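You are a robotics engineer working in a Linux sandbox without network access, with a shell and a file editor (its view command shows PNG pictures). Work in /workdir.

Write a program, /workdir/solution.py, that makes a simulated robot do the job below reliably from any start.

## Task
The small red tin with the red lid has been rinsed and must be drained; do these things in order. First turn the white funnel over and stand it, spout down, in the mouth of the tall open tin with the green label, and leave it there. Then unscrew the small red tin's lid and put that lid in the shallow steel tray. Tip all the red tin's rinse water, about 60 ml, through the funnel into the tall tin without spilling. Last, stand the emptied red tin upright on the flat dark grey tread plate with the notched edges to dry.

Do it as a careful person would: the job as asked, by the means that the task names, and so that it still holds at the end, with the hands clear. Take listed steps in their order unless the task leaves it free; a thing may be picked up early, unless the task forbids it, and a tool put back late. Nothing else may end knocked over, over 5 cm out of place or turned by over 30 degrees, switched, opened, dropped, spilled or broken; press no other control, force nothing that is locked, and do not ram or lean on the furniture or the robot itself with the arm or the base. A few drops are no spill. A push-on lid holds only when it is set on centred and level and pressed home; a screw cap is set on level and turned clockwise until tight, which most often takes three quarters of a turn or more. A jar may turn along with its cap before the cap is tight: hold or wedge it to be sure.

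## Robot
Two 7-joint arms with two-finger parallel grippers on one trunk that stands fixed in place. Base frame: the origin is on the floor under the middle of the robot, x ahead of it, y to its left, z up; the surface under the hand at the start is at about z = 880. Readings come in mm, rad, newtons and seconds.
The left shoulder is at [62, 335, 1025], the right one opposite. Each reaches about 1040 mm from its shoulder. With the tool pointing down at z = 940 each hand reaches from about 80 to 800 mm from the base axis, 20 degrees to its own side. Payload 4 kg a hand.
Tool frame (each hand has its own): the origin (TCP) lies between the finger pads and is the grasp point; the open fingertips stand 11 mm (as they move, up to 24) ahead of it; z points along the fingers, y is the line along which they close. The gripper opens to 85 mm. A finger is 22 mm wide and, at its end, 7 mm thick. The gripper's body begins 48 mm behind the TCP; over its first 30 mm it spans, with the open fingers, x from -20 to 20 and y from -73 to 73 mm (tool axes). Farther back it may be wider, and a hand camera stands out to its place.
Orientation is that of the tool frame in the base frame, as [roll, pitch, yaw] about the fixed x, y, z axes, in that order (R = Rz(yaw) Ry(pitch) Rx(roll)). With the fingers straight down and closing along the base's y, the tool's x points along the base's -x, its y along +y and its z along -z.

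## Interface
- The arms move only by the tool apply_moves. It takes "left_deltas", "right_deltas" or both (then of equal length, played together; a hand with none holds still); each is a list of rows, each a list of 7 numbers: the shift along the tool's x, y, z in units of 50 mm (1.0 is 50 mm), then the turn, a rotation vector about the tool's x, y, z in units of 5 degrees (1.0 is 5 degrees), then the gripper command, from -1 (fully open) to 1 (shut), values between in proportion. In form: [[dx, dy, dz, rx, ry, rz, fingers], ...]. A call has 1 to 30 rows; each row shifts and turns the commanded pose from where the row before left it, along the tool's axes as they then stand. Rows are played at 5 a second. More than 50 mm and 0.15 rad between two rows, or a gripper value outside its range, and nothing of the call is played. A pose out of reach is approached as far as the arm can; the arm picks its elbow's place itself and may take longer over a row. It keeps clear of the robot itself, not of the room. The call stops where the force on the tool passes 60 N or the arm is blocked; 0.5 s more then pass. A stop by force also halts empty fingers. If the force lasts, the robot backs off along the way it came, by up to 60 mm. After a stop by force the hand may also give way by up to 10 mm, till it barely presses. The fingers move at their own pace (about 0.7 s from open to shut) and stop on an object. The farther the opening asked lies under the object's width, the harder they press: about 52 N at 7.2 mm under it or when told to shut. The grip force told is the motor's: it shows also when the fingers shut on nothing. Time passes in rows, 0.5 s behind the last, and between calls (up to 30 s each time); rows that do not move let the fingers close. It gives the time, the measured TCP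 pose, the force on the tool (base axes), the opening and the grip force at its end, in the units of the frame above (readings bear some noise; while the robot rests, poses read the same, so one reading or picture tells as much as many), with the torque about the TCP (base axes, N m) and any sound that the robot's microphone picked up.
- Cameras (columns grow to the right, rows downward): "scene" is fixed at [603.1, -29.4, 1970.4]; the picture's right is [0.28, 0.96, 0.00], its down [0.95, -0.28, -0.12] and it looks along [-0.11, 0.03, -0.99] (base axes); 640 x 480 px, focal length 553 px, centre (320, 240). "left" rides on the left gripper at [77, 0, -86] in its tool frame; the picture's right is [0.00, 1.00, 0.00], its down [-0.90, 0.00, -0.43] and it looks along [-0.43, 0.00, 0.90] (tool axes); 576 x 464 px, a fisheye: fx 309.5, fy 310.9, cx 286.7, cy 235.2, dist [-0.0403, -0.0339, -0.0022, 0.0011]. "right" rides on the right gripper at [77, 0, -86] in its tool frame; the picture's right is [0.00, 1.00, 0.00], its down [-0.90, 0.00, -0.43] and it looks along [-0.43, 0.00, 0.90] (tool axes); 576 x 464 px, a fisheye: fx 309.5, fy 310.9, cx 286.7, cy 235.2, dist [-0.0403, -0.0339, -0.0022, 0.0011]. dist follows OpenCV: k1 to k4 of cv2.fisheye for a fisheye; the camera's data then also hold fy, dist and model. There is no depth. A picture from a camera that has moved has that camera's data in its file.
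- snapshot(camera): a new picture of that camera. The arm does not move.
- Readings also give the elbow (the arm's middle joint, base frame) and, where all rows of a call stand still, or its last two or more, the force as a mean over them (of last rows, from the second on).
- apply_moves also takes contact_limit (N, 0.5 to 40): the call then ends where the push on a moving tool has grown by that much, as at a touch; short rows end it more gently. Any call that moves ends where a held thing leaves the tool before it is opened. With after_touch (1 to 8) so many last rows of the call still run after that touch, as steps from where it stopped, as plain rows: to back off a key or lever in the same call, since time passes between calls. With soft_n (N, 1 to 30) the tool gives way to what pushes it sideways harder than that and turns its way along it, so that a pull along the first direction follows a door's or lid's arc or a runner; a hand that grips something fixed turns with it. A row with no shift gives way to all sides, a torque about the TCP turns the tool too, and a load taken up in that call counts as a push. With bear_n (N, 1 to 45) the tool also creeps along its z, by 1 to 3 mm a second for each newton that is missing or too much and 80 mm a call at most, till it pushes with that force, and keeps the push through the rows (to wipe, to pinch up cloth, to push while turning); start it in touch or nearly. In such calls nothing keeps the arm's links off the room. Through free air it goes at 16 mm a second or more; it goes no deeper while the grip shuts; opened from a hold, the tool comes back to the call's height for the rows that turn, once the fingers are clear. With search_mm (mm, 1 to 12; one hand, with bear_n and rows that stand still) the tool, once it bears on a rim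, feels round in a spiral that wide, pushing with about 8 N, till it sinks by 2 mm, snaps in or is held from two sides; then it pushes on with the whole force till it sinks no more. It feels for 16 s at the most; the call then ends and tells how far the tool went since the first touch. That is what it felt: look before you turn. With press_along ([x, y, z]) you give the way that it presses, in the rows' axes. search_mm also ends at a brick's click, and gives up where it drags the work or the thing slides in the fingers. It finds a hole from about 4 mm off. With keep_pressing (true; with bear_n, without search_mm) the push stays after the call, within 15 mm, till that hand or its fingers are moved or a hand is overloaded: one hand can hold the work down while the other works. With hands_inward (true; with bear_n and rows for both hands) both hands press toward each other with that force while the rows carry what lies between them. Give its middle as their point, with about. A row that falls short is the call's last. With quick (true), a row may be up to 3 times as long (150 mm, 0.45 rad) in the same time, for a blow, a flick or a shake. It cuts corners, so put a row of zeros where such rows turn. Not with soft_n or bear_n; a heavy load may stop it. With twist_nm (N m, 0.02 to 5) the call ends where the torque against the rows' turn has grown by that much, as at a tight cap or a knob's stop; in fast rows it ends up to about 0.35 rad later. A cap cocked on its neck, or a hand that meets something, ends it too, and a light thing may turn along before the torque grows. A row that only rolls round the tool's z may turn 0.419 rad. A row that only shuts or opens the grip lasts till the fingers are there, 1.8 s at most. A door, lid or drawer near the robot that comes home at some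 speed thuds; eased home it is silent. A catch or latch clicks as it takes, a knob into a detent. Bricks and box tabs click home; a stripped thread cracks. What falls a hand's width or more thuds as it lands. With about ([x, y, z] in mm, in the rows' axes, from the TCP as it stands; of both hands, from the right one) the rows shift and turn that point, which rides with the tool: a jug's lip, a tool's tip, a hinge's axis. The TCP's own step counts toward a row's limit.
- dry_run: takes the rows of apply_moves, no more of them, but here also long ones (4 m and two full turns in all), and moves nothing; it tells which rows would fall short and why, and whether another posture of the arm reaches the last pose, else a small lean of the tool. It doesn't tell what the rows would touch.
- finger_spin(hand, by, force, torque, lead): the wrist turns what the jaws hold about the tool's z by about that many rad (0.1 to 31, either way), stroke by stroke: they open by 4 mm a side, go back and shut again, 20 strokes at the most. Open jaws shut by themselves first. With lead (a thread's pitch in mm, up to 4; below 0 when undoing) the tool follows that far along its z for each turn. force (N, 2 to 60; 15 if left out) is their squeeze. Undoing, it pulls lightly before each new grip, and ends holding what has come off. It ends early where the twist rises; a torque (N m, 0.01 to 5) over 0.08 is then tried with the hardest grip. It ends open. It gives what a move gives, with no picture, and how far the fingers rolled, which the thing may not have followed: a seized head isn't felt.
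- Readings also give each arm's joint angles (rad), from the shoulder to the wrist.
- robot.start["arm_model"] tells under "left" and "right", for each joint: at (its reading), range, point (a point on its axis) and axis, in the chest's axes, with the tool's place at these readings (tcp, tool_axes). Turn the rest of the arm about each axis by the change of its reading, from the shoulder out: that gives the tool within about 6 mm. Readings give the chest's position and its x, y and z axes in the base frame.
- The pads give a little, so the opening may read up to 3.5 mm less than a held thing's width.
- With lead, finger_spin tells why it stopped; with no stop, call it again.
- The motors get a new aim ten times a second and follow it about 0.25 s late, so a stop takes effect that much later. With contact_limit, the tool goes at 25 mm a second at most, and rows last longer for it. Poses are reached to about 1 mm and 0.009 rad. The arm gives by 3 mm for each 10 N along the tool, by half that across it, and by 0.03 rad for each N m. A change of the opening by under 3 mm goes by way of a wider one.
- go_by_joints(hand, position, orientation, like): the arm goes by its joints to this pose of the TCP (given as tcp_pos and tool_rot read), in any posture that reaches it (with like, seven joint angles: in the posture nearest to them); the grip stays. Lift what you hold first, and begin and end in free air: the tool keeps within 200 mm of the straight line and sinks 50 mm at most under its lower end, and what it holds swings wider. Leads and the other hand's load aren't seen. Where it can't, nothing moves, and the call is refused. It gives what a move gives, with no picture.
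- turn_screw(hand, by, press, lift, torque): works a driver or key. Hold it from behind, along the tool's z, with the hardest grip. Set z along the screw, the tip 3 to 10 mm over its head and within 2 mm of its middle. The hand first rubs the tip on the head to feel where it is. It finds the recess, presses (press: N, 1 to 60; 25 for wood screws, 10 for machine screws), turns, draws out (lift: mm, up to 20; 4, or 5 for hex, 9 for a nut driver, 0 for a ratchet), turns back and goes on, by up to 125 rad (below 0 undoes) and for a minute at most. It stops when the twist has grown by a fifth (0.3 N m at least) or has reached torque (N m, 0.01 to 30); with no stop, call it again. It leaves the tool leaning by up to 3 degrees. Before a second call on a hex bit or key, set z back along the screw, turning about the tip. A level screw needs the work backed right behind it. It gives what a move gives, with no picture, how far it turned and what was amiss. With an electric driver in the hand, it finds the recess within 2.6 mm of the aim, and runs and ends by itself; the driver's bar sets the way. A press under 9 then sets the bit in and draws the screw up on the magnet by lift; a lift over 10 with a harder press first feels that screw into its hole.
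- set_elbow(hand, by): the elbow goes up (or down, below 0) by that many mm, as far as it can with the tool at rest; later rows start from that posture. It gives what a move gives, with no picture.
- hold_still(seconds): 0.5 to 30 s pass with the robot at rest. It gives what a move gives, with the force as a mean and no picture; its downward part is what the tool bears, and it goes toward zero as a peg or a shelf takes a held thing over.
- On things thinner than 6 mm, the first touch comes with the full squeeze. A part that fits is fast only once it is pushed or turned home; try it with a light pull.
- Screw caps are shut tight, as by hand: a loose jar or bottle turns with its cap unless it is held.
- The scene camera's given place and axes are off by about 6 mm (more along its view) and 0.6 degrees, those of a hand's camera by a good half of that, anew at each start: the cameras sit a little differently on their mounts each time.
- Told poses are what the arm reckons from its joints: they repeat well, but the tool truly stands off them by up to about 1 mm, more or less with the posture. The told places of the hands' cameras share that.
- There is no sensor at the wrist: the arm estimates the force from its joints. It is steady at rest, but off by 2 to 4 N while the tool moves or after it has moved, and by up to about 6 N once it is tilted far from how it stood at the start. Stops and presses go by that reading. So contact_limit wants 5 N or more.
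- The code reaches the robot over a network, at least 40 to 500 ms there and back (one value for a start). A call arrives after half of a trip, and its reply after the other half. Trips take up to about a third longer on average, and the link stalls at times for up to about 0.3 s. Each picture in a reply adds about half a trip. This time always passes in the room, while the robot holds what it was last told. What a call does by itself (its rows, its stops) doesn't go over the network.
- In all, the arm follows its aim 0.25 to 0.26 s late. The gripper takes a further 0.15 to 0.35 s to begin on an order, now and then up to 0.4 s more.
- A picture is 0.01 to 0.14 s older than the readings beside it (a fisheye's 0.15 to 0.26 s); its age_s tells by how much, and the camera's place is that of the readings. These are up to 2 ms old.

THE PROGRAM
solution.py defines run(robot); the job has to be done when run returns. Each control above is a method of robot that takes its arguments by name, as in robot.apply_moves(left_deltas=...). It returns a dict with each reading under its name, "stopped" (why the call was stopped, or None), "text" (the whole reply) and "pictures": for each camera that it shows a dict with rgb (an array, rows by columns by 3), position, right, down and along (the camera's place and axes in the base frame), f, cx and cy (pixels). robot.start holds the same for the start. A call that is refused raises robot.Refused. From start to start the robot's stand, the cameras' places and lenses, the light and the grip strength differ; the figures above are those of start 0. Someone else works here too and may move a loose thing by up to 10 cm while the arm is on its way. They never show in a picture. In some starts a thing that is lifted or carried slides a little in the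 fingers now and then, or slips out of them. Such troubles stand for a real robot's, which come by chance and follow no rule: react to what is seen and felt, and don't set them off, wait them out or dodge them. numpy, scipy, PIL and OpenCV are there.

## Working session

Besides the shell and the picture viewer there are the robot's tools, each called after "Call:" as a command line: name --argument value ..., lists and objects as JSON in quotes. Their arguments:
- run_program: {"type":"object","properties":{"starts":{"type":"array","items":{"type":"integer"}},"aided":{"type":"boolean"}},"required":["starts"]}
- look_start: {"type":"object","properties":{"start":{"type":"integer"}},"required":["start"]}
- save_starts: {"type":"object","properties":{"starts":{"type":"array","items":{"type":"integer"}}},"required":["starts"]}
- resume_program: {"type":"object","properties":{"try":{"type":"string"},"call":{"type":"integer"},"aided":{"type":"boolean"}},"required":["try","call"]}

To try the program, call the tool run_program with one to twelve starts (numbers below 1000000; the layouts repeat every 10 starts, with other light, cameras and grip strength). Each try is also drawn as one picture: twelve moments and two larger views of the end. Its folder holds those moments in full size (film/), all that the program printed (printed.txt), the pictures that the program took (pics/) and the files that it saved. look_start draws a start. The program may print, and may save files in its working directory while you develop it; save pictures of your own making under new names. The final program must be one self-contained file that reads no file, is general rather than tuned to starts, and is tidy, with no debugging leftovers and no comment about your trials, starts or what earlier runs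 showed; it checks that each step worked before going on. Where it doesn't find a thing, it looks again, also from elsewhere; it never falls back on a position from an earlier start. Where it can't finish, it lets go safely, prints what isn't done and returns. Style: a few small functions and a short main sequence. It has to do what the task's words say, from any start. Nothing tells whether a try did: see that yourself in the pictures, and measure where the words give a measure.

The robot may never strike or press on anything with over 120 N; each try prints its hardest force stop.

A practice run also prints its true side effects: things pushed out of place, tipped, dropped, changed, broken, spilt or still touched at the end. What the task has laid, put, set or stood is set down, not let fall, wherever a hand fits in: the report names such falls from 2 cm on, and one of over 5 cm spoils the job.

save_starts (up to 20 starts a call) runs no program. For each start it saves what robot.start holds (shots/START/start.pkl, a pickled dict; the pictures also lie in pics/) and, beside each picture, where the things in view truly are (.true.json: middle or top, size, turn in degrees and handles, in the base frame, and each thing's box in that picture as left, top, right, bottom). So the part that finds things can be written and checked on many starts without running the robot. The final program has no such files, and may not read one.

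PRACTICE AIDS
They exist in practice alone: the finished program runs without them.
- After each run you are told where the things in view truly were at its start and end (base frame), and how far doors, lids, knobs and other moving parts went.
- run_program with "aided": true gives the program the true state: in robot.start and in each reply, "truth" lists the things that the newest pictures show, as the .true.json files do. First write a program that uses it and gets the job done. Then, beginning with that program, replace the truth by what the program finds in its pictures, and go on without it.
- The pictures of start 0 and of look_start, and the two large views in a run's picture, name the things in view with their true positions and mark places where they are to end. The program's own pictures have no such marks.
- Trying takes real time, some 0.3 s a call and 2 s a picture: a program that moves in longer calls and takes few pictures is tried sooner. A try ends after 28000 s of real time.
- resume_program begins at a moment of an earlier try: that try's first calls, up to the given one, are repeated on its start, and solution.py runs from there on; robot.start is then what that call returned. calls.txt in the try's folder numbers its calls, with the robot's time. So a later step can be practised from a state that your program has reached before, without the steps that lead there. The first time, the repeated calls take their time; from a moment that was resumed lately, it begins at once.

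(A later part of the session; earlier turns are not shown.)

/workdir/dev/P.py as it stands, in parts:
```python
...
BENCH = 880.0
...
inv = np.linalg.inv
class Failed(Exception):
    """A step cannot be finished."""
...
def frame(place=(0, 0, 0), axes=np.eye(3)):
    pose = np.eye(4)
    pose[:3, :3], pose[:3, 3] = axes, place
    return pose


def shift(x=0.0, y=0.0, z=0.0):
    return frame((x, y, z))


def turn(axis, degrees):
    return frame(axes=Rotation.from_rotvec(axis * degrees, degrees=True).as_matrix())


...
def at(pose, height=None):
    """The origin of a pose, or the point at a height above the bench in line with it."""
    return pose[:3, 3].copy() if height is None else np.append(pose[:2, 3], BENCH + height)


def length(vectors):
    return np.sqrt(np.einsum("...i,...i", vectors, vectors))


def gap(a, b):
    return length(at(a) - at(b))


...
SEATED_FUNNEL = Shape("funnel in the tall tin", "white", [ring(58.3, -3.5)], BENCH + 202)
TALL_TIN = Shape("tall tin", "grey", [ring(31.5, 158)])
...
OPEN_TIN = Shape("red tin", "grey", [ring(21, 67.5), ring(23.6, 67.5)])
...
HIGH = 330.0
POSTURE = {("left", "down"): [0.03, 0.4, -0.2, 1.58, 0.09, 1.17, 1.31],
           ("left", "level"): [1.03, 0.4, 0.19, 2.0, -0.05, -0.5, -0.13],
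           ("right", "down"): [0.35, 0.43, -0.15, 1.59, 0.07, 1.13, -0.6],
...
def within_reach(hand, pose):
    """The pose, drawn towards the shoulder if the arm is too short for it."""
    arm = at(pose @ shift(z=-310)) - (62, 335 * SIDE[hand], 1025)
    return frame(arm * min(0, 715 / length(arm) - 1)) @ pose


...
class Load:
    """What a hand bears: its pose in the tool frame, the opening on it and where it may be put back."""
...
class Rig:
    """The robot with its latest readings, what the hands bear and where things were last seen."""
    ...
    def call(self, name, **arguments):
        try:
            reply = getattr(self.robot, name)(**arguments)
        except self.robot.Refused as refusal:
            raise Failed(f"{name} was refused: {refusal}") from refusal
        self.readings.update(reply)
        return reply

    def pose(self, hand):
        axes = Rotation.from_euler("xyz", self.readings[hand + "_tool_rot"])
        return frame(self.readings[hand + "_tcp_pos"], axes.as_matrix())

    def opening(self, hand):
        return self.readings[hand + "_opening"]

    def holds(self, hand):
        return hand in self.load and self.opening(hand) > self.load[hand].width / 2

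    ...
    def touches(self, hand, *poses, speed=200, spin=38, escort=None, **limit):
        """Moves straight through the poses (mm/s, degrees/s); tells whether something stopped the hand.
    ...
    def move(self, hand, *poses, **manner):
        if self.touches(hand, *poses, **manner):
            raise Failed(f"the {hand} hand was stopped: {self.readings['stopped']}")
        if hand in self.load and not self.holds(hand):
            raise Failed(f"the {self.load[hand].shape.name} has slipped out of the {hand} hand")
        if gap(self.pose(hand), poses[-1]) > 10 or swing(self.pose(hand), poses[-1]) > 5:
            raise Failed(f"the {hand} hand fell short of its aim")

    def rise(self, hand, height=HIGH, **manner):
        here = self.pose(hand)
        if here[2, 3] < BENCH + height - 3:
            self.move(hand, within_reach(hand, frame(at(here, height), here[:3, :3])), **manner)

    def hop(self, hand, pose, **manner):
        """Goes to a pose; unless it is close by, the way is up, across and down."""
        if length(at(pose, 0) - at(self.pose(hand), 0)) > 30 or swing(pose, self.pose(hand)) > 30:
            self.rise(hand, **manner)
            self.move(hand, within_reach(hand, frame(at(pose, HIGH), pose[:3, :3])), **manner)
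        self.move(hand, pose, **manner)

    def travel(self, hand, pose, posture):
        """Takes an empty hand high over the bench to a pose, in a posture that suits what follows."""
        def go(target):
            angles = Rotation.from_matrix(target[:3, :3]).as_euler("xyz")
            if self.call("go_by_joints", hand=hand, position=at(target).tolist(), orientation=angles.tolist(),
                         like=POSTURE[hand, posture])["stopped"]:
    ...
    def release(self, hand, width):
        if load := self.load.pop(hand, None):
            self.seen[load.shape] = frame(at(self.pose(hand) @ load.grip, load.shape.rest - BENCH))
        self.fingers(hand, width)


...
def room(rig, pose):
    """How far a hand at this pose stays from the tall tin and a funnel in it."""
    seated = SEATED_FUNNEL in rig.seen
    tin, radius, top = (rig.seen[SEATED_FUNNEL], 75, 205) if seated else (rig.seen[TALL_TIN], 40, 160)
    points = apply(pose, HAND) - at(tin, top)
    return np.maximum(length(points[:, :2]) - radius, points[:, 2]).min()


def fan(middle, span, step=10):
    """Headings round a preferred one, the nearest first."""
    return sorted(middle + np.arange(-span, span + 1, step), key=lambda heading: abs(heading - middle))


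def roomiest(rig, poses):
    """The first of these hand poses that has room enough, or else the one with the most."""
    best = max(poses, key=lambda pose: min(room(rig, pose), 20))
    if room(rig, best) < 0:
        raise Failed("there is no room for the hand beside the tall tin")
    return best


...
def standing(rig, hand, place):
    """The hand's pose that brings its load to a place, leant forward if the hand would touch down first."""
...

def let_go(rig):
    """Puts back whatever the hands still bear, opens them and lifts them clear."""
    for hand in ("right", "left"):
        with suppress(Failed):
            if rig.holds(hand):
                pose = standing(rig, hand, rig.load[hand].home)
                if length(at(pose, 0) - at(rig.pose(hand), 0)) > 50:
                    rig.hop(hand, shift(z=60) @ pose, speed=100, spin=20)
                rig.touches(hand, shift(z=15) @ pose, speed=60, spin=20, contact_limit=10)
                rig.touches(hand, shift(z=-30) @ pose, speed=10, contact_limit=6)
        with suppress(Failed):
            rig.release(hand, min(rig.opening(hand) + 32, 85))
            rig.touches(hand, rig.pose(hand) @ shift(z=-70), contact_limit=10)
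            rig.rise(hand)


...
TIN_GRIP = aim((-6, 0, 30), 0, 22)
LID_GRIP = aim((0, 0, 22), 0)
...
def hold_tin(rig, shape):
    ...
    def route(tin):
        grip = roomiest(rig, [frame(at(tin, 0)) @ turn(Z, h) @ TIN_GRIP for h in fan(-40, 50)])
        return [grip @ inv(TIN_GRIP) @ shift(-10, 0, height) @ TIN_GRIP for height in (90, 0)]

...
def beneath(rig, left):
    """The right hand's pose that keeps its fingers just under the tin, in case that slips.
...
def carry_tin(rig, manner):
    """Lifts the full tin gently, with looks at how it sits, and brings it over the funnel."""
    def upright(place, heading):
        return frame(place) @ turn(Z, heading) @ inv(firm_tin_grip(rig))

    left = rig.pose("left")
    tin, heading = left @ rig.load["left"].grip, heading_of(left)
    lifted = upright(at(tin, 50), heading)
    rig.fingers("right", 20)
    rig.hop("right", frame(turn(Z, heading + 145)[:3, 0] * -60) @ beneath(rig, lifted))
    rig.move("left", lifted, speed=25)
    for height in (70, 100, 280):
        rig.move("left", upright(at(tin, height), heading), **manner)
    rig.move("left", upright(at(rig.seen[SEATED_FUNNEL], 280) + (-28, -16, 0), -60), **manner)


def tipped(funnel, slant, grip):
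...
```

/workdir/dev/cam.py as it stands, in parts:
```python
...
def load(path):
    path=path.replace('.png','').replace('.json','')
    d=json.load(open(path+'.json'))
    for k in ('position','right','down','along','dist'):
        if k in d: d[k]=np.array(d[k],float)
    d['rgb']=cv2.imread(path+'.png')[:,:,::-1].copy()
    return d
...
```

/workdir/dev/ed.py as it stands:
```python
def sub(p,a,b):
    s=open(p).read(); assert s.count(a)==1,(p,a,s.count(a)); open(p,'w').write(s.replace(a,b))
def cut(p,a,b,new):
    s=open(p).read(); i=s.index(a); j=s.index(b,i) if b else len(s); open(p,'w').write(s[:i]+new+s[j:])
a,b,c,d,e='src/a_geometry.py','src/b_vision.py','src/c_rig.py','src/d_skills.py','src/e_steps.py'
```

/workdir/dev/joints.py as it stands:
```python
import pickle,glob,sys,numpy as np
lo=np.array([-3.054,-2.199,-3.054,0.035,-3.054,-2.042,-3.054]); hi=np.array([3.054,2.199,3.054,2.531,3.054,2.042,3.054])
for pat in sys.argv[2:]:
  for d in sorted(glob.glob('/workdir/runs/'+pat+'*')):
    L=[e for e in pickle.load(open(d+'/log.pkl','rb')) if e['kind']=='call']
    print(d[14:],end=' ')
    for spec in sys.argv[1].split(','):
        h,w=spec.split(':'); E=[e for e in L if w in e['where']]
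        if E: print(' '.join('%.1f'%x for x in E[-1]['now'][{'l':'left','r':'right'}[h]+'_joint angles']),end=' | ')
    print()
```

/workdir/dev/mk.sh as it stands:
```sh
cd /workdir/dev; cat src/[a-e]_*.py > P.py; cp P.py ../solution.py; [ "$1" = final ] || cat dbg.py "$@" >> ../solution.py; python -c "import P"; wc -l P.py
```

View /workdir/runs/021_start41/film.png

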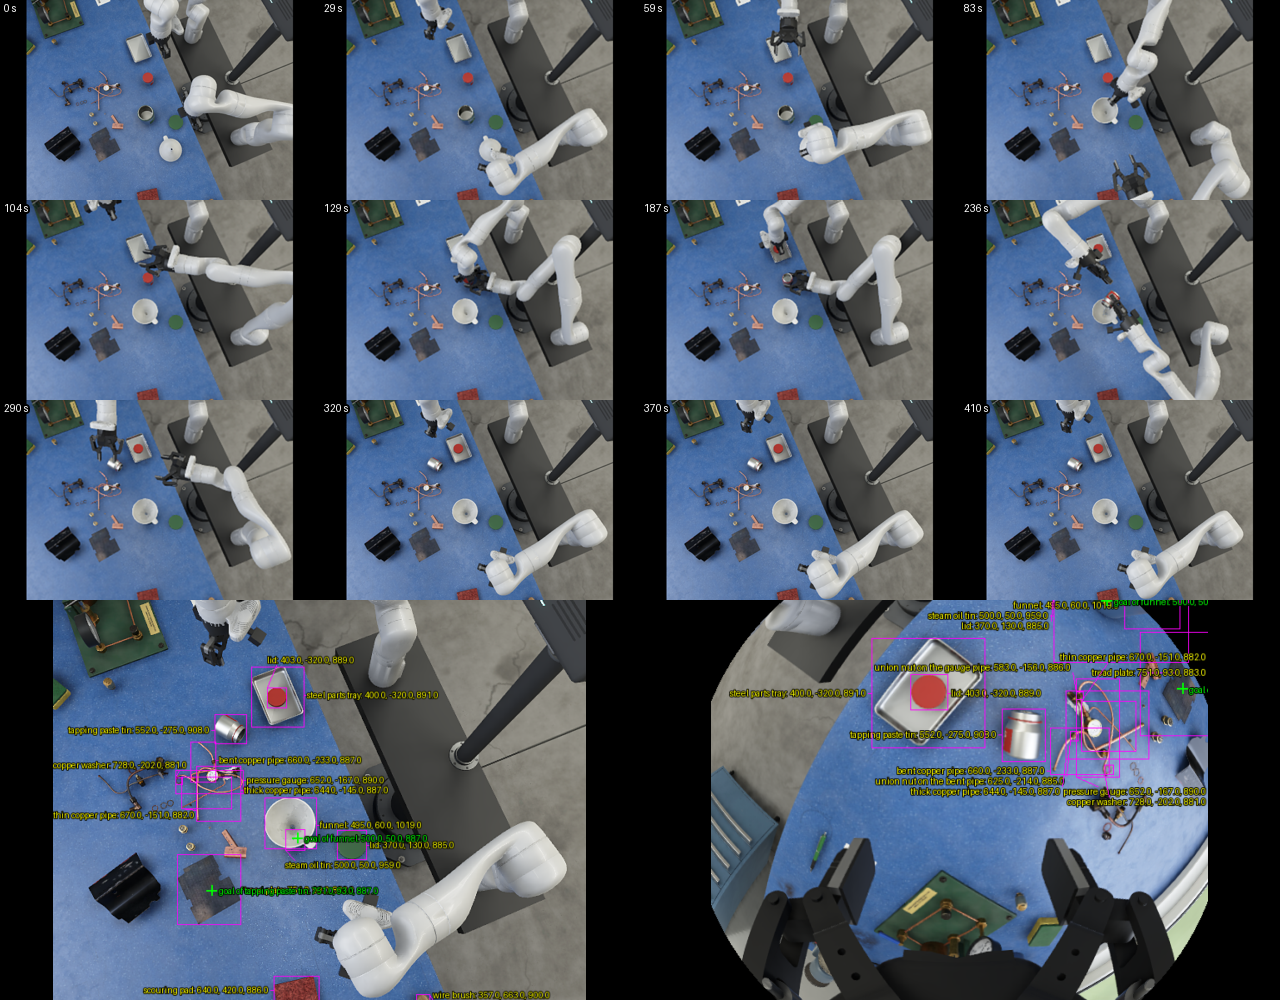

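```bash
cd /workdir/dev; cat > x1.py <<'E'

def run(robot):
    rig=Rig(robot); rig.command['left']=1.0; rig.command['right']=1-40/85
    def show(w): print(w,rig.readings['t'],np.round(rig.readings['left_joint angles'],1),np.round(rig.readings['left_elbow']),np.round(rig.readings['left_tcp_pos']),rig.readings.get('stopped'))
    rig.call('hold_still',seconds=0.5); show('start')
    for k in range(2):
        try:
            r=rig.call('set_elbow',hand='left',by=300); show('elbow'); print(r['text'][:300])
        except Failed as f: print(f)
    p=rig.pose('left')
    rig.move('left',shift(z=-200)@p); show('down')
    rig.move('left',p); show('up')
E
sh mk.sh x1.py
```

```text
851 P.py
```

Call:
resume_program --try "021_start34" --call 151

```text
start 34: the program ran to its end; ended at 254 s after 5 calls; force stops 0; side effects: tapping paste tipped; tapping paste is still touched; picture: runs/022_start34/film.png
truly, at the start (base frame, mm): funnel middle [450.0, 240.0, 942.0], turned -90.0 degrees; steam oil tin middle [500.0, 50.0, 959.0], turned -90.0 degrees; tapping paste tin middle [420.0, -130.0, 914.0], turned -90.0 degrees; tread plate middle [751.0, 93.0, 883.0], turned -90.0 degrees; lid middle [420.0, -130.0, 946.0], turned -90.0 degrees; lid middle [370.0, 130.0, 885.0], turned -90.0 degrees; steel parts tray middle [400.0, -320.0, 891.0], turned -90.0 degrees
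truly, at the end (base frame, mm): funnel middle [495.0, 60.0, 1020.0], turned 110.0 degrees; steam oil tin middle [500.0, 50.0, 959.0], turned -90.0 degrees; tapping paste tin middle [789.0, 123.0, 1208.0], turned -58.0 degrees; tread plate middle [751.0, 93.0, 883.0], turned -90.0 degrees; union nut on the gauge pipe middle [583.0, -156.0, 886.0], turned -89.0 degrees; pressure gauge middle [652.0, -167.0, 890.0], turned -89.0 degrees; thick copper pipe middle [644.0, -145.0, 887.0], turned -90.0 degrees; thin copper pipe middle [670.0, -151.0, 882.0], turned -90.0 degrees; bent copper pipe middle [660.0, -233.0, 887.0], turned -90.0 degrees; valve adjuster middle [758.0, -70.0, 909.0], turned to -0.0 degrees (shut -180.0, open 180.0); copper channel middle [657.0, -3.0, 884.0], turned -90.0 degrees; valve adjuster middle [756.0, -20.0, 909.0], turned to 0.0 degrees (shut -180.0, open 180.0); copper washer middle [728.0, -202.0, 881.0], turned -90.0 degrees; safety valve middle [758.0, -70.0, 894.0], turned -90.0 degrees; safety valve middle [756.0, -20.0, 894.0], turned -90.0 degrees; copper washer middle [770.0, -152.0, 881.0], turned -90.0 degrees
truly, parts that move: timer dial turns from 0 (shut) to 120 (open) degrees: 0 at the start, 0 to 0 on the way, 0 at the end; valve adjuster turns from -180 (shut) to 180 (open) degrees: 0 at the start, 0 to 0 on the way, -0 at the end; valve adjuster turns from -180 (shut) to 180 (open) degrees: 0 at the start, 0 to 0 on the way, 0 at the end; valve adjuster turns from -180 (shut) to 180 (open) degrees: -0 at the start, -0 to -0 on the way, -0 at the end; pump lever turns from 0 (shut) to 30 (open) degrees: -0 at the start, -0 to -0 on the way, -0 at the end
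start 244.8 [-0.5  1.4 -2.   1.   0.8  0.9 -0.6] [ 416.  539. 1107.] [ 782.  124. 1208.] None
elbow 249.7 [-0.3  0.8 -0.5  1.  -1.1  1.   0.3] [ 349.  437. 1312.] [ 782.  124. 1208.] None
t: 249.7
left_tcp_pos: [781.8, 123.6, 1207.9]
left_tool_rot: [1.735, -0.211, 0.387]
left_ft_force: [0.1, -0.7, -0.7]
left_ft_torque: [0.27, -0.03, 0.11]
left_opening: 54.1
left_grasp_force: 47.8
left_joint angles: [-0.335, 0.827, -0.504, 1.004, -1.121, 1.038, 0.332]
left_elbow: [349.2, 437.0, 1311.9
elbow 250.8 [-0.3  0.8 -0.4  1.  -1.2  1.1  0.4] [ 348.  422. 1317.] [ 782.  124. 1208.] None
t: 250.8
left_tcp_pos: [781.7, 123.7, 1208.0]
left_tool_rot: [1.735, -0.211, 0.387]
left_ft_force: [-0.7, -0.7, 0.5]
left_ft_torque: [0.47, 0.02, 0.19]
left_opening: 54.1
left_grasp_force: 48.4
left_joint angles: [-0.29, 0.808, -0.389, 1.007, -1.208, 1.086, 0.354]
left_elbow: [348.1, 422.1, 1316.9]

down 252.5 [-0.3  1.1 -0.4  1.2 -1.3  1.   0.8] [ 403.  454. 1235.] [ 783.  124. 1008.] None
up 254.1 [-0.3  0.8 -0.4  1.  -1.2  1.1  0.4] [ 348.  422. 1318.] [ 782.  123. 1208.] None
```

```bash
cd /workdir/dev; python - <<'E'
from P import *
class R: pass
rig=R(); rig.seen={SEATED_FUNNEL:frame((548,52,1082)),TALL_TIN:frame((550,50,880))}
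tin=frame((470,-130,880))
rig.load={'left':Load(OPEN_TIN,inv(TIN_GRIP),54,None)}
for h in (-30,-40,-50,-55,-60,-65,-70,-80):
    g=tin@turn(Z,h)@TIN_GRIP
    lid=frame((470,-130,941))
    print(h,round(room(rig,g)),round(room(rig,shift(z=100)@g)),'right unscrew',[round(room(rig,lid@turn(Z,h-45)@LID_GRIP@turn(Z,-a))) for a in (0,40,80)],'escort',round(room(rig,beneath(rig,shift(z=100)@g))))
E
python joints.py r:unscrew/grasp,r:unscrew/move 021
```

```text
-30 52 52 right unscrew [64, 51, 53] escort 80
-40 45 45 right unscrew [64, 51, 50] escort 86
-50 32 32 right unscrew [64, 55, 51] escort 93
-55 24 24 right unscrew [64, 58, 53] escort 97
-60 17 17 right unscrew [65, 61, 53] escort 102
-65 12 12 right unscrew [67, 64, 52] escort 106
-70 9 9 right unscrew [67, 64, 51] escort 109
-80 -12 -12 right unscrew [64, 64, 51] escort 111
021_start33 0.6 0.4 0.1 1.6 -0.1 1.1 -1.9 | 0.3 0.4 -0.2 1.6 0.1 1.1 -0.6 | 
021_start34 0.6 0.3 0.1 1.7 -0.0 1.1 -2.0 | 0.4 0.3 -0.2 1.7 0.1 1.1 -0.7 | 
021_start35 0.4 0.4 0.1 1.7 -0.1 1.1 -1.8 | 0.2 0.4 -0.2 1.7 0.1 1.1 -0.5 | 
021_start36 0.5 0.4 0.1 1.6 -0.1 1.1 -1.9 | 0.3 0.4 -0.2 1.6 0.1 1.1 -0.6 | 
021_start37 0.5 0.3 0.1 1.7 -0.0 1.1 -2.0 | 0.3 0.3 -0.3 1.7 0.1 1.1 -0.7 | 
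021_start38 0.5 0.4 0.2 1.7 -0.1 1.1 -1.8 | 0.2 0.4 -0.1 1.7 0.1 1.1 -0.5 | 
021_start39 0.6 0.4 0.2 1.6 -0.1 1.1 -1.9 | 0.3 0.4 -0.2 1.6 0.1 1.1 -0.6 | 
021_start40 0.5 0.4 0.1 1.6 -0.1 1.1 -1.9 | 0.3 0.4 -0.2 1.6 0.1 1.1 -0.6 | 
021_start41 0.6 0.3 0.1 1.7 -0.0 1.1 -1.9 | 0.4 0.3 -0.2 1.7 0.1 1.1 -0.7 | 
021_start42 0.5 0.4 0.1 1.7 -0.1 1.1 -1.8 | 0.2 0.4 -0.1 1.7 0.1 1.1 -0.5 | 
```

```bash
cd /workdir/dev; python - <<'E'
from ed import *
sub(c,'("left", "level"): [1.03, 0.4, 0.19, 2.0, -0.05, -0.5, -0.13]','("left", "level"): [0.75, 0.05, 0.0, 1.9, 1.7, -0.4, -1.6]')
sub(c,'''            self.move(hand, within_reach(hand, frame(at(pose, HIGH), pose[:3, :3])), **manner)
        self.move(hand, pose, **manner)
''','''            self.move(hand, within_reach(hand, frame(at(pose, HIGH), pose[:3, :3])), **manner)
            self.elbow_up(hand)
        self.move(hand, pose, **manner)

    def elbow_up(self, hand):
        if self.readings[hand + "_elbow"][2] < BENCH + 400:
            self.call("set_elbow", hand=hand, by=300)
''')
sub(d,'best = max(poses, key=lambda pose: min(room(rig, pose), 20))','best = max(poses, key=lambda pose: min(room(rig, pose), 12))')
cut(d,'def let_go(rig):',None,'''def put_back(rig, hand):
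    """Rights a load where it is, takes it back to its home and lowers it till it touches."""
    pose = standing(rig, hand, rig.load[hand].home)
    if length(at(pose, 0) - at(rig.pose(hand), 0)) > 50:
        rig.rise(hand, speed=100)
        rig.elbow_up(hand)
        rig.move(hand, within_reach(hand, frame(at(rig.pose(hand)), pose[:3, :3])), spin=20)
        rig.hop(hand, shift(z=60) @ pose, speed=100)
    rig.touches(hand, shift(z=15) @ pose, speed=60, spin=20, contact_limit=10)
    rig.touches(hand, shift(z=-30) @ pose, speed=10, contact_limit=6)
    if gap(rig.pose(hand), pose) > 40:
        raise Failed(f"the {rig.load[hand].shape.name} cannot be put down")


def let_go(rig):
    """Opens both hands and lifts them clear; a load is let go only once it has been put down."""
    for hand in ("right", "left"):
        for _ in range(3):
            with suppress(Failed):
                if rig.holds(hand):
                    put_back(rig, hand)
                rig.release(hand, min(rig.opening(hand) + 32, 85))
                rig.touches(hand, rig.pose(hand) @ shift(z=-70), contact_limit=10)
                rig.rise(hand)
                break
''')
sub(e,'for h in fan(-40, 50)])','for h in fan(-60, 70)])')
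sub(e,'''            let_go(rig)
    return False''','''            let_go(rig)
            if rig.load:
                break
    return False''')
sub(e,'''(-28, -16, 0), -60), **manner)
''','''(-28, -16, 0), -60), **manner)
    rig.elbow_up("left")
''')
E
sh mk.sh; python - <<'E'
import pickle,glob,numpy as np
# lowest elbow heights per hand in hop-across moves
for h in ('left','right'):
    Z={}
    for d in sorted(glob.glob('/workdir/runs/021*')):
        for e in pickle.load(open(d+'/log.pkl','rb')):
            if e['kind']=='call' and e['name']!='snapshot': Z.setdefault('/'.join(e['where'].split('/')[:2]),[]).append(e['now'][h+'_elbow'][2])
    print(h,{k:int(min(v)) for k,v in Z.items()})
E
```

```text
869 P.py
left {'survey/tour': 1389, 'stand_funnel/pick_funnel': 1410, 'stand_funnel/pass_funnel': 1364, 'stand_funnel/seat_funnel': 1363, 'open_tin/hold_tin': 1267, 'open_tin/unscrew': 1266, 'open_tin/lay_lid': 1268, 'drain_tin/carry_tin': 1269, 'drain_tin/close_in': 1291, 'drain_tin/tip': 1042, 'drain_tin': 1042, 'park_tin/hop': 1176, 'park_tin/close_in': 979, 'park_tin/move': 980, 'park_tin/set_down': 1201, 'park_tin/rise': 1278, 'let_go/release': 980, 'let_go/touches': 980, 'let_go/hop': 1127, 'let_go/rise': 1325, 'park_tin/fetch_tin': 1317, 'drain_tin/fetch_tin': 1276}
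right {'survey/tour': 1399, 'stand_funnel/pick_funnel': 1429, 'stand_funnel/pass_funnel': 1426, 'stand_funnel/seat_funnel': 1418, 'open_tin/hold_tin': 1426, 'open_tin/unscrew': 1406, 'open_tin/lay_lid': 1414, 'drain_tin/carry_tin': 1213, 'drain_tin/close_in': 1350, 'drain_tin/tip': 1331, 'drain_tin': 1331, 'park_tin/hop': 1414, 'park_tin/close_in': 1414, 'park_tin/move': 1414, 'park_tin/set_down': 1414, 'park_tin/rise': 1414, 'let_go/release': 1318, 'let_go/touches': 1324, 'let_go/hop': 1436, 'let_go/rise': 1379, 'park_tin/fetch_tin': 1399, 'drain_tin/fetch_tin': 1427}
```

```bash
cd /workdir/dev; python - <<'E'
from ed import *
sub(c,'''            self.elbow_up(hand)
        self.move(hand, pose, **manner)

    def elbow_up(self, hand):
        if self.readings[hand + "_elbow"][2] < BENCH + 400:
            self.call("set_elbow", hand=hand, by=300)
''','''            if hand in self.load:
                self.call("set_elbow", hand=hand, by=300)
        self.move(hand, pose, **manner)
''')
sub(d,'rig.elbow_up(hand)','rig.call("set_elbow", hand=hand, by=300)')
sub(e,'''    rig.elbow_up("left")
''','')
E
sh mk.sh; cat > jj.py <<'E'
import pickle,sys,glob,numpy as np
for pat in sys.argv[1:]:
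  for r in sorted(glob.glob('/workdir/runs/'+pat+'*')):
    L=pickle.load(open(r+'/log.pkl','rb'))
    print(r[14:]); last=None
    for e in L:
        if e['kind']=='refused': print(e['text'])
        if e['kind']=='call' and e['name']!='snapshot' and any(w in e['where'] for w in('hold_tin','drain_tin','park_tin','let_go')):
            j=np.array(e['now']['left_joint angles'])
            if last is None or np.abs(j-last).max()>0.6 or e['name']=='set_elbow':
                print(' ',e['n'],e['where'][-28:],e['name'][:3],e['t'],np.round(j,1),int(e['now']['left_elbow'][2]),np.round(e['now']['right_joint angles'],1)); last=j
E
```

```text
865 P.py
```

Call:
run_program --starts '[44,43,45]' --aided true

```text
start 44: the program ran to its end; ended at 378 s after 179 calls; force stops 0; side effects: none; picture: runs/023_start44/film.png
truly, at the start (base frame, mm): funnel middle [450.0, 240.0, 942.0], turned -90.0 degrees; steam oil tin middle [500.0, 50.0, 959.0], turned -90.0 degrees; tapping paste tin middle [420.0, -130.0, 914.0], turned -90.0 degrees; tread plate middle [751.0, 93.0, 883.0], turned -90.0 degrees; lid middle [420.0, -130.0, 946.0], turned -90.0 degrees; lid middle [370.0, 130.0, 885.0], turned -90.0 degrees; steel parts tray middle [400.0, -320.0, 891.0], turned -90.0 degrees
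truly, at the end (base frame, mm): funnel middle [493.0, 59.0, 1018.0], turned 118.0 degrees; steam oil tin middle [500.0, 50.0, 959.0], turned -90.0 degrees; tapping paste tin middle [755.0, 94.0, 918.0], turned -68.0 degrees; tread plate middle [751.0, 93.0, 883.0], turned -90.0 degrees; union nut on the gauge pipe middle [583.0, -156.0, 886.0], turned -89.0 degrees; pressure gauge middle [652.0, -167.0, 890.0], turned -89.0 degrees; thick copper pipe middle [644.0, -145.0, 887.0], turned -90.0 degrees; union nut on the bent pipe middle [625.0, -214.0, 885.0], turned -90.0 degrees; thin copper pipe middle [670.0, -151.0, 882.0], turned -90.0 degrees; bent copper pipe middle [660.0, -233.0, 887.0], turned -90.0 degrees; valve adjuster middle [756.0, -20.0, 909.0], turned to 0.0 degrees (shut -180.0, open 180.0); valve adjuster middle [758.0, -70.0, 909.0], turned to -0.0 degrees (shut -180.0, open 180.0); copper channel middle [657.0, -3.0, 884.0], turned -90.0 degrees; safety valve middle [756.0, -20.0, 894.0], turned -90.0 degrees; copper trough middle [656.0, 36.0, 885.0], turned -90.0 degrees; copper washer middle [728.0, -202.0, 881.0], turned -90.0 degrees
truly, parts that move: timer dial turns from 0 (shut) to 120 (open) degrees: 0 at the start, 0 to 0 on the way, 0 at the end; valve lever turns from 0 (shut) to 60 (open) degrees: -0 at the start, -0 to -0 on the way, -0 at the end; valve adjuster turns from -180 (shut) to 180 (open) degrees: 0 at the start, 0 to 0 on the way, -0 at the end; valve adjuster turns from -180 (shut) to 180 (open) degrees: 0 at the start, 0 to 0 on the way, 0 at the end; valve adjuster turns from -180 (shut) to 180 (open) degrees: -0 at the start, -0 to -0 on the way, -0 at the end; pump lever turns from 0 (shut) to 30 (open) degrees: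 -0 at the start, -0 to -0 on the way, -0 at the end; valve spindle slides from 0 (shut) to 2 (open) mm: -0 at the start, -0 to -0 on the way, -0 at the end
Done.

start 43: the program ran to its end; ended at 300 s after 173 calls; force stops 0; side effects: none; picture: runs/023_start43/film.png
truly, at the start (base frame, mm): funnel middle [500.0, 240.0, 942.0], turned -90.0 degrees; steam oil tin middle [550.0, 50.0, 959.0], turned -90.0 degrees; tapping paste tin middle [470.0, -130.0, 914.0], turned -90.0 degrees; tread plate middle [801.0, 93.0, 883.0], turned -90.0 degrees; lid middle [470.0, -130.0, 946.0], turned -90.0 degrees; lid middle [420.0, 130.0, 885.0], turned -90.0 degrees; steel parts tray middle [450.0, -320.0, 891.0], turned -90.0 degrees
truly, at the end (base frame, mm): funnel middle [546.0, 61.0, 1020.0], turned 109.0 degrees; steam oil tin middle [550.0, 50.0, 959.0], turned -90.0 degrees; tapping paste tin middle [806.0, 96.0, 918.0], turned -82.0 degrees; tread plate middle [801.0, 93.0, 883.0], turned -90.0 degrees; union nut on the gauge pipe middle [633.0, -156.0, 886.0], turned -89.0 degrees; pressure gauge middle [702.0, -167.0, 890.0], turned -89.0 degrees; thick copper pipe middle [694.0, -145.0, 887.0], turned -90.0 degrees; union nut on the bent pipe middle [675.0, -214.0, 885.0], turned -90.0 degrees; thin copper pipe middle [720.0, -151.0, 882.0], turned -90.0 degrees; bent copper pipe middle [710.0, -233.0, 887.0], turned -90.0 degrees; valve adjuster middle [806.0, -20.0, 909.0], turned to 0.0 degrees (shut -180.0, open 180.0); valve adjuster middle [808.0, -70.0, 909.0], turned to -0.0 degrees (shut -180.0, open 180.0); copper channel middle [707.0, -3.0, 884.0], turned -90.0 degrees; copper washer middle [778.0, -202.0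, 881.0], turned -90.0 degrees; safety valve middle [808.0, -70.0, 894.0], turned -90.0 degrees; safety valve middle [806.0, -20.0, 894.0], turned -90.0 degrees
truly, parts that move: valve lever turns from 0 (shut) to 60 (open) degrees: -0 at the start, -0 to -0 on the way, -0 at the end; valve adjuster turns from -180 (shut) to 180 (open) degrees: 0 at the start, 0 to 0 on the way, -0 at the end; valve adjuster turns from -180 (shut) to 180 (open) degrees: 0 at the start, 0 to 0 on the way, 0 at the end; valve adjuster turns from -180 (shut) to 180 (open) degrees: -0 at the start, -0 to -0 on the way, -0 at the end
Done.

start 45: the program ran to its end; ended at 362 s after 216 calls; force stops 0; side effects: tapping paste is still touched; picture: runs/023_start45/film.png
truly, at the start (base frame, mm): funnel middle [500.0, 190.0, 942.0], turned -90.0 degrees; steam oil tin middle [550.0, 0.0, 959.0], turned -90.0 degrees; tapping paste tin middle [470.0, -180.0, 914.0], turned -90.0 degrees; tread plate middle [801.0, 43.0, 883.0], turned -90.0 degrees; lid middle [470.0, -180.0, 946.0], turned -90.0 degrees; lid middle [420.0, 80.0, 885.0], turned -90.0 degrees; steel parts tray middle [450.0, -370.0, 891.0], turned -90.0 degrees
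truly, at the end (base frame, mm): funnel middle [549.0, 10.0, 1019.0], turned 96.0 degrees; steam oil tin middle [550.0, 0.0, 959.0], turned -90.0 degrees; tapping paste tin middle [808.0, 40.0, 923.0], turned -70.0 degrees; tread plate middle [801.0, 43.0, 883.0], turned -90.0 degrees; valve adjuster middle [806.0, -70.0, 909.0], turned to 0.0 degrees (shut -180.0, open 180.0); safety valve middle [806.0, -70.0, 894.0], turned -90.0 degrees; copper trough middle [706.0, -14.0, 885.0], turned -90.0 degrees; copper channel middle [707.0, -53.0, 884.0], turned -90.0 degrees; valve adjuster middle [808.0, -120.0, 909.0], turned to -0.0 degrees (shut -180.0, open 180.0); safety valve middle [808.0, -120.0, 894.0], turned -90.0 degrees; bent black panel middle [997.0, -28.0, 903.0], turned -90.0 degrees; copper washer middle [820.0, -202.0, 881.0], turned -90.0 degrees; copper washer middle [838.0, -203.0, 881.0], turned -90.0 degrees; copper washer middle [861.0, -205.0, 881.0], turned -90.0 degrees; thin copper pipe middle [720.0, -201.0, 882.0], turned -90.0 degrees; thick copper pipe middle [694.0, -195.0, 887.0], turned -90.0 degrees
truly, parts that move: timer dial turns from 0 (shut) to 120 (open) degrees: 0 at the start, 0 to 0 on the way, 0 at the end; valve lever turns from 0 (shut) to 60 (open) degrees: -0 at the start, -0 to -0 on the way, -0 at the end; valve adjuster turns from -180 (shut) to 180 (open) degrees: 0 at the start, 0 to 0 on the way, -0 at the end; valve adjuster turns from -180 (shut) to 180 (open) degrees: 0 at the start, 0 to 0 on the way, 0 at the end; valve adjuster turns from -180 (shut) to 180 (open) degrees: -0 at the start, -0 to -0 on the way, -0 at the end
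Trouble: the red tin does not stand on the plate
Trouble: the left hand fell short of its aim
Not done: stand the red tin on the tread plate
```

```bash
cd /workdir/dev; python jj.py 023; python stats.py 021 023
```

```text
023_start43
  69 tin/travel/rise/move/touches app 107.1 [-0.6  0.6 -0.3  0.9 -1.1  2.   1.6] 1366 [ 0.8  0.3 -0.   1.1  0.1  1.4  1.2]
  71 open_tin/hold_tin/travel/go go_ 121.7 [ 0.6  0.1 -0.   1.9  1.6 -0.4 -1.5] 1444 [-0.1  0.3 -0.   1.   0.   1.9  0.1]
  73 in/close_in/hop/move/touches app 125.4 [ 0.9  0.5  0.3  2.2  0.6 -0.9 -0.4] 1397 [-0.1  0.3 -0.   1.   0.   1.9  0.1]
  127 n_tin/carry_tin/move/touches app 228.4 [ 0.7  0.1  0.1  1.9  1.5 -0.3 -1.4] 1443 [-0.7  0.6 -0.5  2.  -1.3  1.5  2.4]
  135 in/close_in/hop/move/touches app 238.9 [ 0.4  0.1  0.3  1.9  1.7 -1.  -1.8] 1445 [-0.4  0.3 -0.5  1.8 -1.2  1.2  1.6]
  136 drain_tin/close_in/hop set 239.9 [ 0.4  0.1  0.3  1.9  1.7 -1.  -1.8] 1445 [-0.4  0.3 -0.5  1.8 -1.2  1.2  1.6]
  144 drain_tin/tip/move/touches app 252.4 [ 0.2  0.5  0.3  2.   1.4 -1.6 -2.3] 1399 [-0.   0.7 -0.3  0.6 -0.8  2.   0. ]
  156 in/close_in/hop/move/touches app 272.8 [ 0.   0.9  0.4  0.8  1.4 -1.4 -2.8] 1286 [-0.2  0.4 -0.3  1.3 -0.6  1.1  1.1]
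  157 park_tin/close_in/hop set 274.4 [-0.   0.9  0.3  0.8  1.5 -1.3 -2.8] 1289 [-0.2  0.4 -0.3  1.3 -0.6  1.1  1.1]
  165 park_tin/move/touches app 288.8 [ 0.3  0.9  0.4  1.6  0.9 -1.  -0.8] 1273 [-0.2  0.4 -0.3  1.3 -0.6  1.1  1.1]
  173 park_tin/rise/move/touches app 299.8 [ 0.4  0.5  0.5  1.3  1.6 -0.9 -1.6] 1383 [-0.2  0.4 -0.3  1.3 -0.6  1.1  1.1]
023_start44
  70 tin/travel/rise/move/touches app 135.1 [-0.7  0.5 -0.3  1.2 -1.   2.   1.8] 1399 [ 0.7  0.1 -0.3  1.3  0.3  1.3  1. ]
  72 open_tin/hold_tin/travel/go go_ 149.6 [ 0.5  0.  -0.3  2.   1.6 -0.2 -1.5] 1445 [-0.1  0.3 -0.   1.   0.   1.9  0.1]
  74 in/close_in/hop/move/touches app 154.4 [ 0.8  0.4  0.1  2.3  0.3 -0.8 -0.2] 1407 [-0.1  0.3 -0.   1.   0.   1.9  0.1]
  130 n_tin/carry_tin/move/touches app 283.3 [ 0.5  0.  -0.3  2.   1.4 -0.2 -1.4] 1445 [-0.6  0.4 -0.3  2.1 -1.3  1.6  2.5]
  138 in/close_in/hop/move/touches app 297.5 [ 0.2 -0.1  0.   2.   1.7 -0.9 -1.9] 1444 [-0.2  0.2 -0.4  2.  -1.3  1.3  1.7]
  139 drain_tin/close_in/hop set 298.9 [ 0.2 -0.1  0.   2.   1.7 -0.9 -1.9] 1444 [-0.2  0.2 -0.4  2.  -1.3  1.3  1.7]
  149 drain_tin/tip/move/touches app 319.0 [-0.   0.5  0.   2.1  1.4 -1.6 -2.8] 1397 [-0.   0.6 -0.2  0.9 -0.8  1.9  0.1]
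  159 in/close_in/hop/move/touches app 340.4 [-0.   0.7  0.2  1.1  1.6 -1.3 -2.8] 1341 [-0.2  0.2 -0.2  1.5 -0.7  1.1  1.2]
  160 park_tin/close_in/hop set 341.7 [-0.   0.7  0.2  1.1  1.6 -1.3 -2.8] 1342 [-0.2  0.2 -0.2  1.5 -0.7  1.1  1.2]
  171 park_tin/move/touches app 363.0 [ 0.3  0.8  0.3  1.8  0.9 -0.9 -0.7] 1309 [-0.2  0.2 -0.2  1.5 -0.7  1.1  1.2]
  179 park_tin/rise/move/touches app 377.6 [ 0.3  0.4  0.3  1.5  1.7 -0.7 -1.6] 1414 [-0.2  0.2 -0.2  1.5 -0.7  1.1  1.2]
023_start45
  63 tin/travel/rise/move/touches app 94.3 [-0.5  0.5 -0.1  1.1 -1.2  1.9  1.7] 1387 [ 0.6  0.2 -0.2  1.2  0.3  1.3  1.1]
  65 open_tin/hold_tin/travel/go go_ 109.7 [ 0.7  0.1 -0.1  1.8  1.7 -0.2 -1.6] 1441 [-0.1  0.3  0.   1.   0.   1.9  0.1]
  67 in/close_in/hop/move/touches app 113.3 [ 1.1  0.5  0.4  2.2  0.5 -0.8 -0.4] 1387 [-0.1  0.3  0.   1.   0.   1.9  0.1]
  125 n_tin/carry_tin/move/touches app 219.8 [ 0.8  0.2  0.1  1.8  1.5 -0.4 -1.4] 1436 [-0.7  0.6 -0.4  1.9 -1.2  1.6  2.4]
  133 in/close_in/hop/move/touches app 229.9 [ 0.5  0.2  0.3  1.9  1.6 -1.1 -1.8] 1440 [-0.4  0.3 -0.4  1.8 -1.2  1.4  1.6]
  134 drain_tin/close_in/hop set 230.8 [ 0.5  0.2  0.3  1.9  1.6 -1.1 -1.8] 1440 [-0.4  0.3 -0.4  1.8 -1.2  1.4  1.6]
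  144 drain_tin/tip/move/touches app 246.5 [ 0.2  0.6  0.1  2.   1.1 -1.7 -2.7] 1368 [-0.1  0.7 -0.3  0.7 -0.8  2.   0.1]
  148 drain_tin/tip/move/touches app 253.4 [ 0.3  0.5  0.2  2.   1.3 -1.5 -2. ] 1394 [-0.1  0.7 -0.3  0.7 -0.8  2.   0.1]
  154 in/close_in/hop/move/touches app 262.9 [ 0.1  0.9  0.3  0.9  1.3 -1.4 -2.6] 1279 [-0.3  0.4 -0.4  1.3 -0.6  1.2  1.2]
  155 park_tin/close_in/hop set 263.9 [ 0.1  0.9  0.3  0.9  1.3 -1.4 -2.6] 1279 [-0.3  0.4 -0.4  1.3 -0.6  1.2  1.2]
  166 park_tin/move/touches app 279.4 [ 0.5  1.   0.6  1.5  1.  -1.  -1. ] 1257 [-0.3  0.4 -0.4  1.3 -0.6  1.2  1.2]
  178 let_go/rise/move/touches app 299.2 [ 0.5  0.5  0.7  1.4  1.6 -1.  -1.6] 1395 [-0.4  0.3 -0.3  1.2 -0.6  1.3  1.2]
  188 ld_tin/close_in/move/touches app 315.3 [ 0.3  1.1  0.5  1.3  1.2 -1.2 -1. ] 1222 [-0.1  0.3 -0.   1.   0.   1.9  0.1]
  195 ose_in/hop/rise/move/touches app 326.6 [ 0.3  0.8  0.6  0.9  1.6 -1.3 -1.7] 1321 [-0.3  0.4 -0.3  1.3 -0.6  1.2  1.2]
  196 in/close_in/hop/move/touches app 329.6 [ 0.1  0.9  0.4  0.9  1.4 -1.4 -2.8] 1292 [-0.3  0.4 -0.3  1.3 -0.6  1.2  1.2]
  197 park_tin/close_in/hop set 330.9 [ 0.1  0.9  0.2  0.9  1.5 -1.3 -2.8] 1297 [-0.3  0.4 -0.3  1.3 -0.6  1.2  1.2]
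  208 park_tin/move/touches app 346.4 [ 0.4  0.9  0.4  1.5  1.  -0.8 -0.9] 1281 [-0.3  0.4 -0.3  1.3 -0.6  1.2  1.2]
021_start33 
021_start34 stop@move:stopped in row 3 (left hand): the arm was blocked ; stop@let_go:stopped in row 12 (left hand): the force on the to; moved OPEN_TIN 408
021_start35 moved TRAY 18; moved TRAY 19; slid l-OPEN@carry 6mm 3deg; slid l-OPEN@close 3mm 4deg; slid l-OPEN@tip 4mm 7deg; slid l-OPEN@tin_g 7mm 6deg; slid l-OPEN@close 1mm 5deg
021_start36 refused@stand_funnel/pass_funnel/travel/go
021_start37 slid l-OPEN@tin_g 7mm 0deg
021_start38 
021_start39 
021_start40 slid l-FUNN@pass_ 6mm 3deg; slid l-OPEN@carry 13mm 1deg; stop@let_go:stopped in row 11 (left hand): the force on the to; slid l-OPEN@carry 12mm 1deg; slid l-OPEN@on 6mm 1deg; moved OPEN_TIN 406
021_start41 slid l-OPEN@close 1mm 4deg; slid l-OPEN@close 7mm 2deg; stop@move:stopped in row 3 (left hand): the arm was blocked ; moved OPEN_TIN 61; moved OPEN_TIN 65; moved OPEN_TIN 326; moved OPEN_TIN 217; moved OPEN_TIN 266; moved OPEN_TIN 100; moved OPEN_TIN 125; moved OPEN_TIN 330; moved OPEN_TIN 322; moved OPEN_TIN 263; moved OPEN_TIN 325; moved OPEN_TIN 220; moved OPEN_TIN 280; moved OPEN_TIN 10; moved OPEN_TIN 95; moved OPEN_TIN 188; moved OPEN_TIN 323; moved OPEN_TIN 267; moved OPEN_TIN 326; moved OPEN_TIN 218; moved OPEN_TIN 260; moved OPEN_TIN 111; moved OPEN_TIN 127
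021_start42 
023_start43 moved FUNNEL 594; moved FUNNEL 593; moved LID 11
023_start44 moved FUNNEL 65
023_start45 moved OPEN_TIN 94; stop@put_back:stopped in row 3 (left hand): the force on the too; stop@put_back:stopped in row 5 (left hand): the force on the too; stop@put_back:stopped in row 2 (left hand): the force on the too; stop@put_back:stopped in row 6 (left hand): the force on the too; stop@put_back:stopped in row 2 (left hand): the force on the too; stop@put_back:stopped in row 5 (left hand): the force on the too
survey  find scene TALL_TIN                                    n= 13 score 0.65 0.74 0.78 maxerr [10 11  0]
stand_funnel  find scene FUNNEL                                n= 13 score 0.45 0.76 0.80 maxerr [11 15  0]
stand_funnel pick_funnel spot left FUNNEL                      n= 54 score 0.68 0.72 0.77 maxerr [2 3 0]
stand_funnel pick_funnel in_hand left FUNNEL                   n= 13 score 0.62 0.64 0.66 maxerr [1 5 3]
stand_funnel pass_funnel in_hand left FUNNEL                   n= 26 score 0.52 0.56 0.59 maxerr 
stand_funnel seat_funnel in_hand left FUNNEL                   n= 26 score 0.56 0.59 0.64 maxerr [3 4 5]
stand_funnel seat_funnel spot right TALL_TIN                   n= 35 score 0.67 0.72 0.76 maxerr [2 1 0]
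stand_funnel  check_seat left SEATED_FUNNEL                    n= 13 score 0.68 0.69 0.71 maxerr [3 5 2]
open_tin  find scene TRAY                                      n= 13 score 0.51 0.74 0.77 maxerr [14 18  0]
open_tin  find scene LID                                       n= 13 score 0.18 0.78 0.80 maxerr [213 526   0]
open_tin hold_tin spot left LID                                n= 35 score 0.68 0.71 0.73 maxerr [3 3 0]
open_tin unscrew spot right LID                                n= 26 score 0.62 0.69 0.76 maxerr [3 2 1]
open_tin lay_lid spot right TRAY                               n= 35 score 0.32 0.63 0.74 maxerr [18  4  0]
open_tin  spot right LOOSE_LID                                 n= 13 score 0.73 0.75 0.78 maxerr [2 2 2]
drain_tin carry_tin in_hand left OPEN_TIN                      n= 67 score 0.72 0.75 0.78 maxerr [3 3 2]
drain_tin close_in in_hand left OPEN_TIN                       n= 26 score 0.72 0.76 0.78 maxerr [2 2 1]
drain_tin close_in spot left SEATED_FUNNEL                     n= 13 score 0.46 0.50 0.53 maxerr [6 5 2]
drain_tin tip in_hand left OPEN_TIN                            n= 39 score 0.65 0.70 0.78 maxerr [3 2 2]
drain_tin tin_grip in_hand left OPEN_TIN                       n= 13 score 0.68 0.70 0.71 maxerr [3 2 2]
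park_tin  find scene PLATE                                     n= 18 score 0.64 0.67 0.70 maxerr [12 14  0]
park_tin close_in in_hand left OPEN_TIN                        n= 55 score 0.65 0.70 0.75 maxerr [2 3 2]
park_tin close_in spot right PLATE                             n= 40 score 0.61 0.64 0.66 maxerr [3 3 0]
park_tin on in_hand left OPEN_TIN                              n= 27 score 0.69 0.72 0.74 maxerr [2 3 1]
park_tin  spot left OPEN_TIN                                   n= 12 score 0.35 0.60 0.62 maxerr [89 31  4]
open_tin  find left TRAY                                       n=  2 score 0.58 0.59 0.61 maxerr [1 5 0]
park_tin fetch_tin find scene OPEN_TIN                         n= 11 score 0.44 0.48 0.60 maxerr [118 131   6]
park_tin fetch_tin find left OPEN_TIN                          n= 14 score 0.37 0.54 0.67 maxerr [238 275   6]
park_tin fetch_tin spot left OPEN_TIN                          n=  4 score 0.62 0.67 0.72 maxerr [3 1 4]
open_tin lay_lid find scene TRAY                               n=  1 score 0.40 0.40 0.40 maxerr [13  7  0]
open_tin lay_lid find left TRAY                                n=  1 score 0.64 0.64 0.64 maxerr [0 1 0]
open_tin lay_lid find right TRAY                               n=  1 score 0.70 0.70 0.70 maxerr [0 2 0]
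stand_funnel  find left FUNNEL                                 n=  4 score 0.72 0.74 0.75 maxerr [1 3 0]
drain_tin fetch_tin find scene OPEN_TIN                        n=  1 score 0.59 0.59 0.59 maxerr [8 5 0]
drain_tin fetch_tin find left OPEN_TIN                         n=  1 score 0.60 0.60 0.60 maxerr [2 1 0]
drain_tin fetch_tin spot left OPEN_TIN                         n=  2 score 0.66 0.68 0.70 maxerr [1 2 0]
park_tin fetch_tin find right OPEN_TIN                         n= 13 score 0.27 0.39 0.65 maxerr [250  94   6]
stand_funnel  find right FUNNEL                                n=  1 score 0.30 0.30 0.30 maxerr [ 46 594   0]
open_tin  find left LID                                        n=  1 score 0.57 0.57 0.57 maxerr [ 5 12  0]
open_tin  find right LID                                       n=  1 score 0.75 0.75 0.75 maxerr [0 3 0]
```

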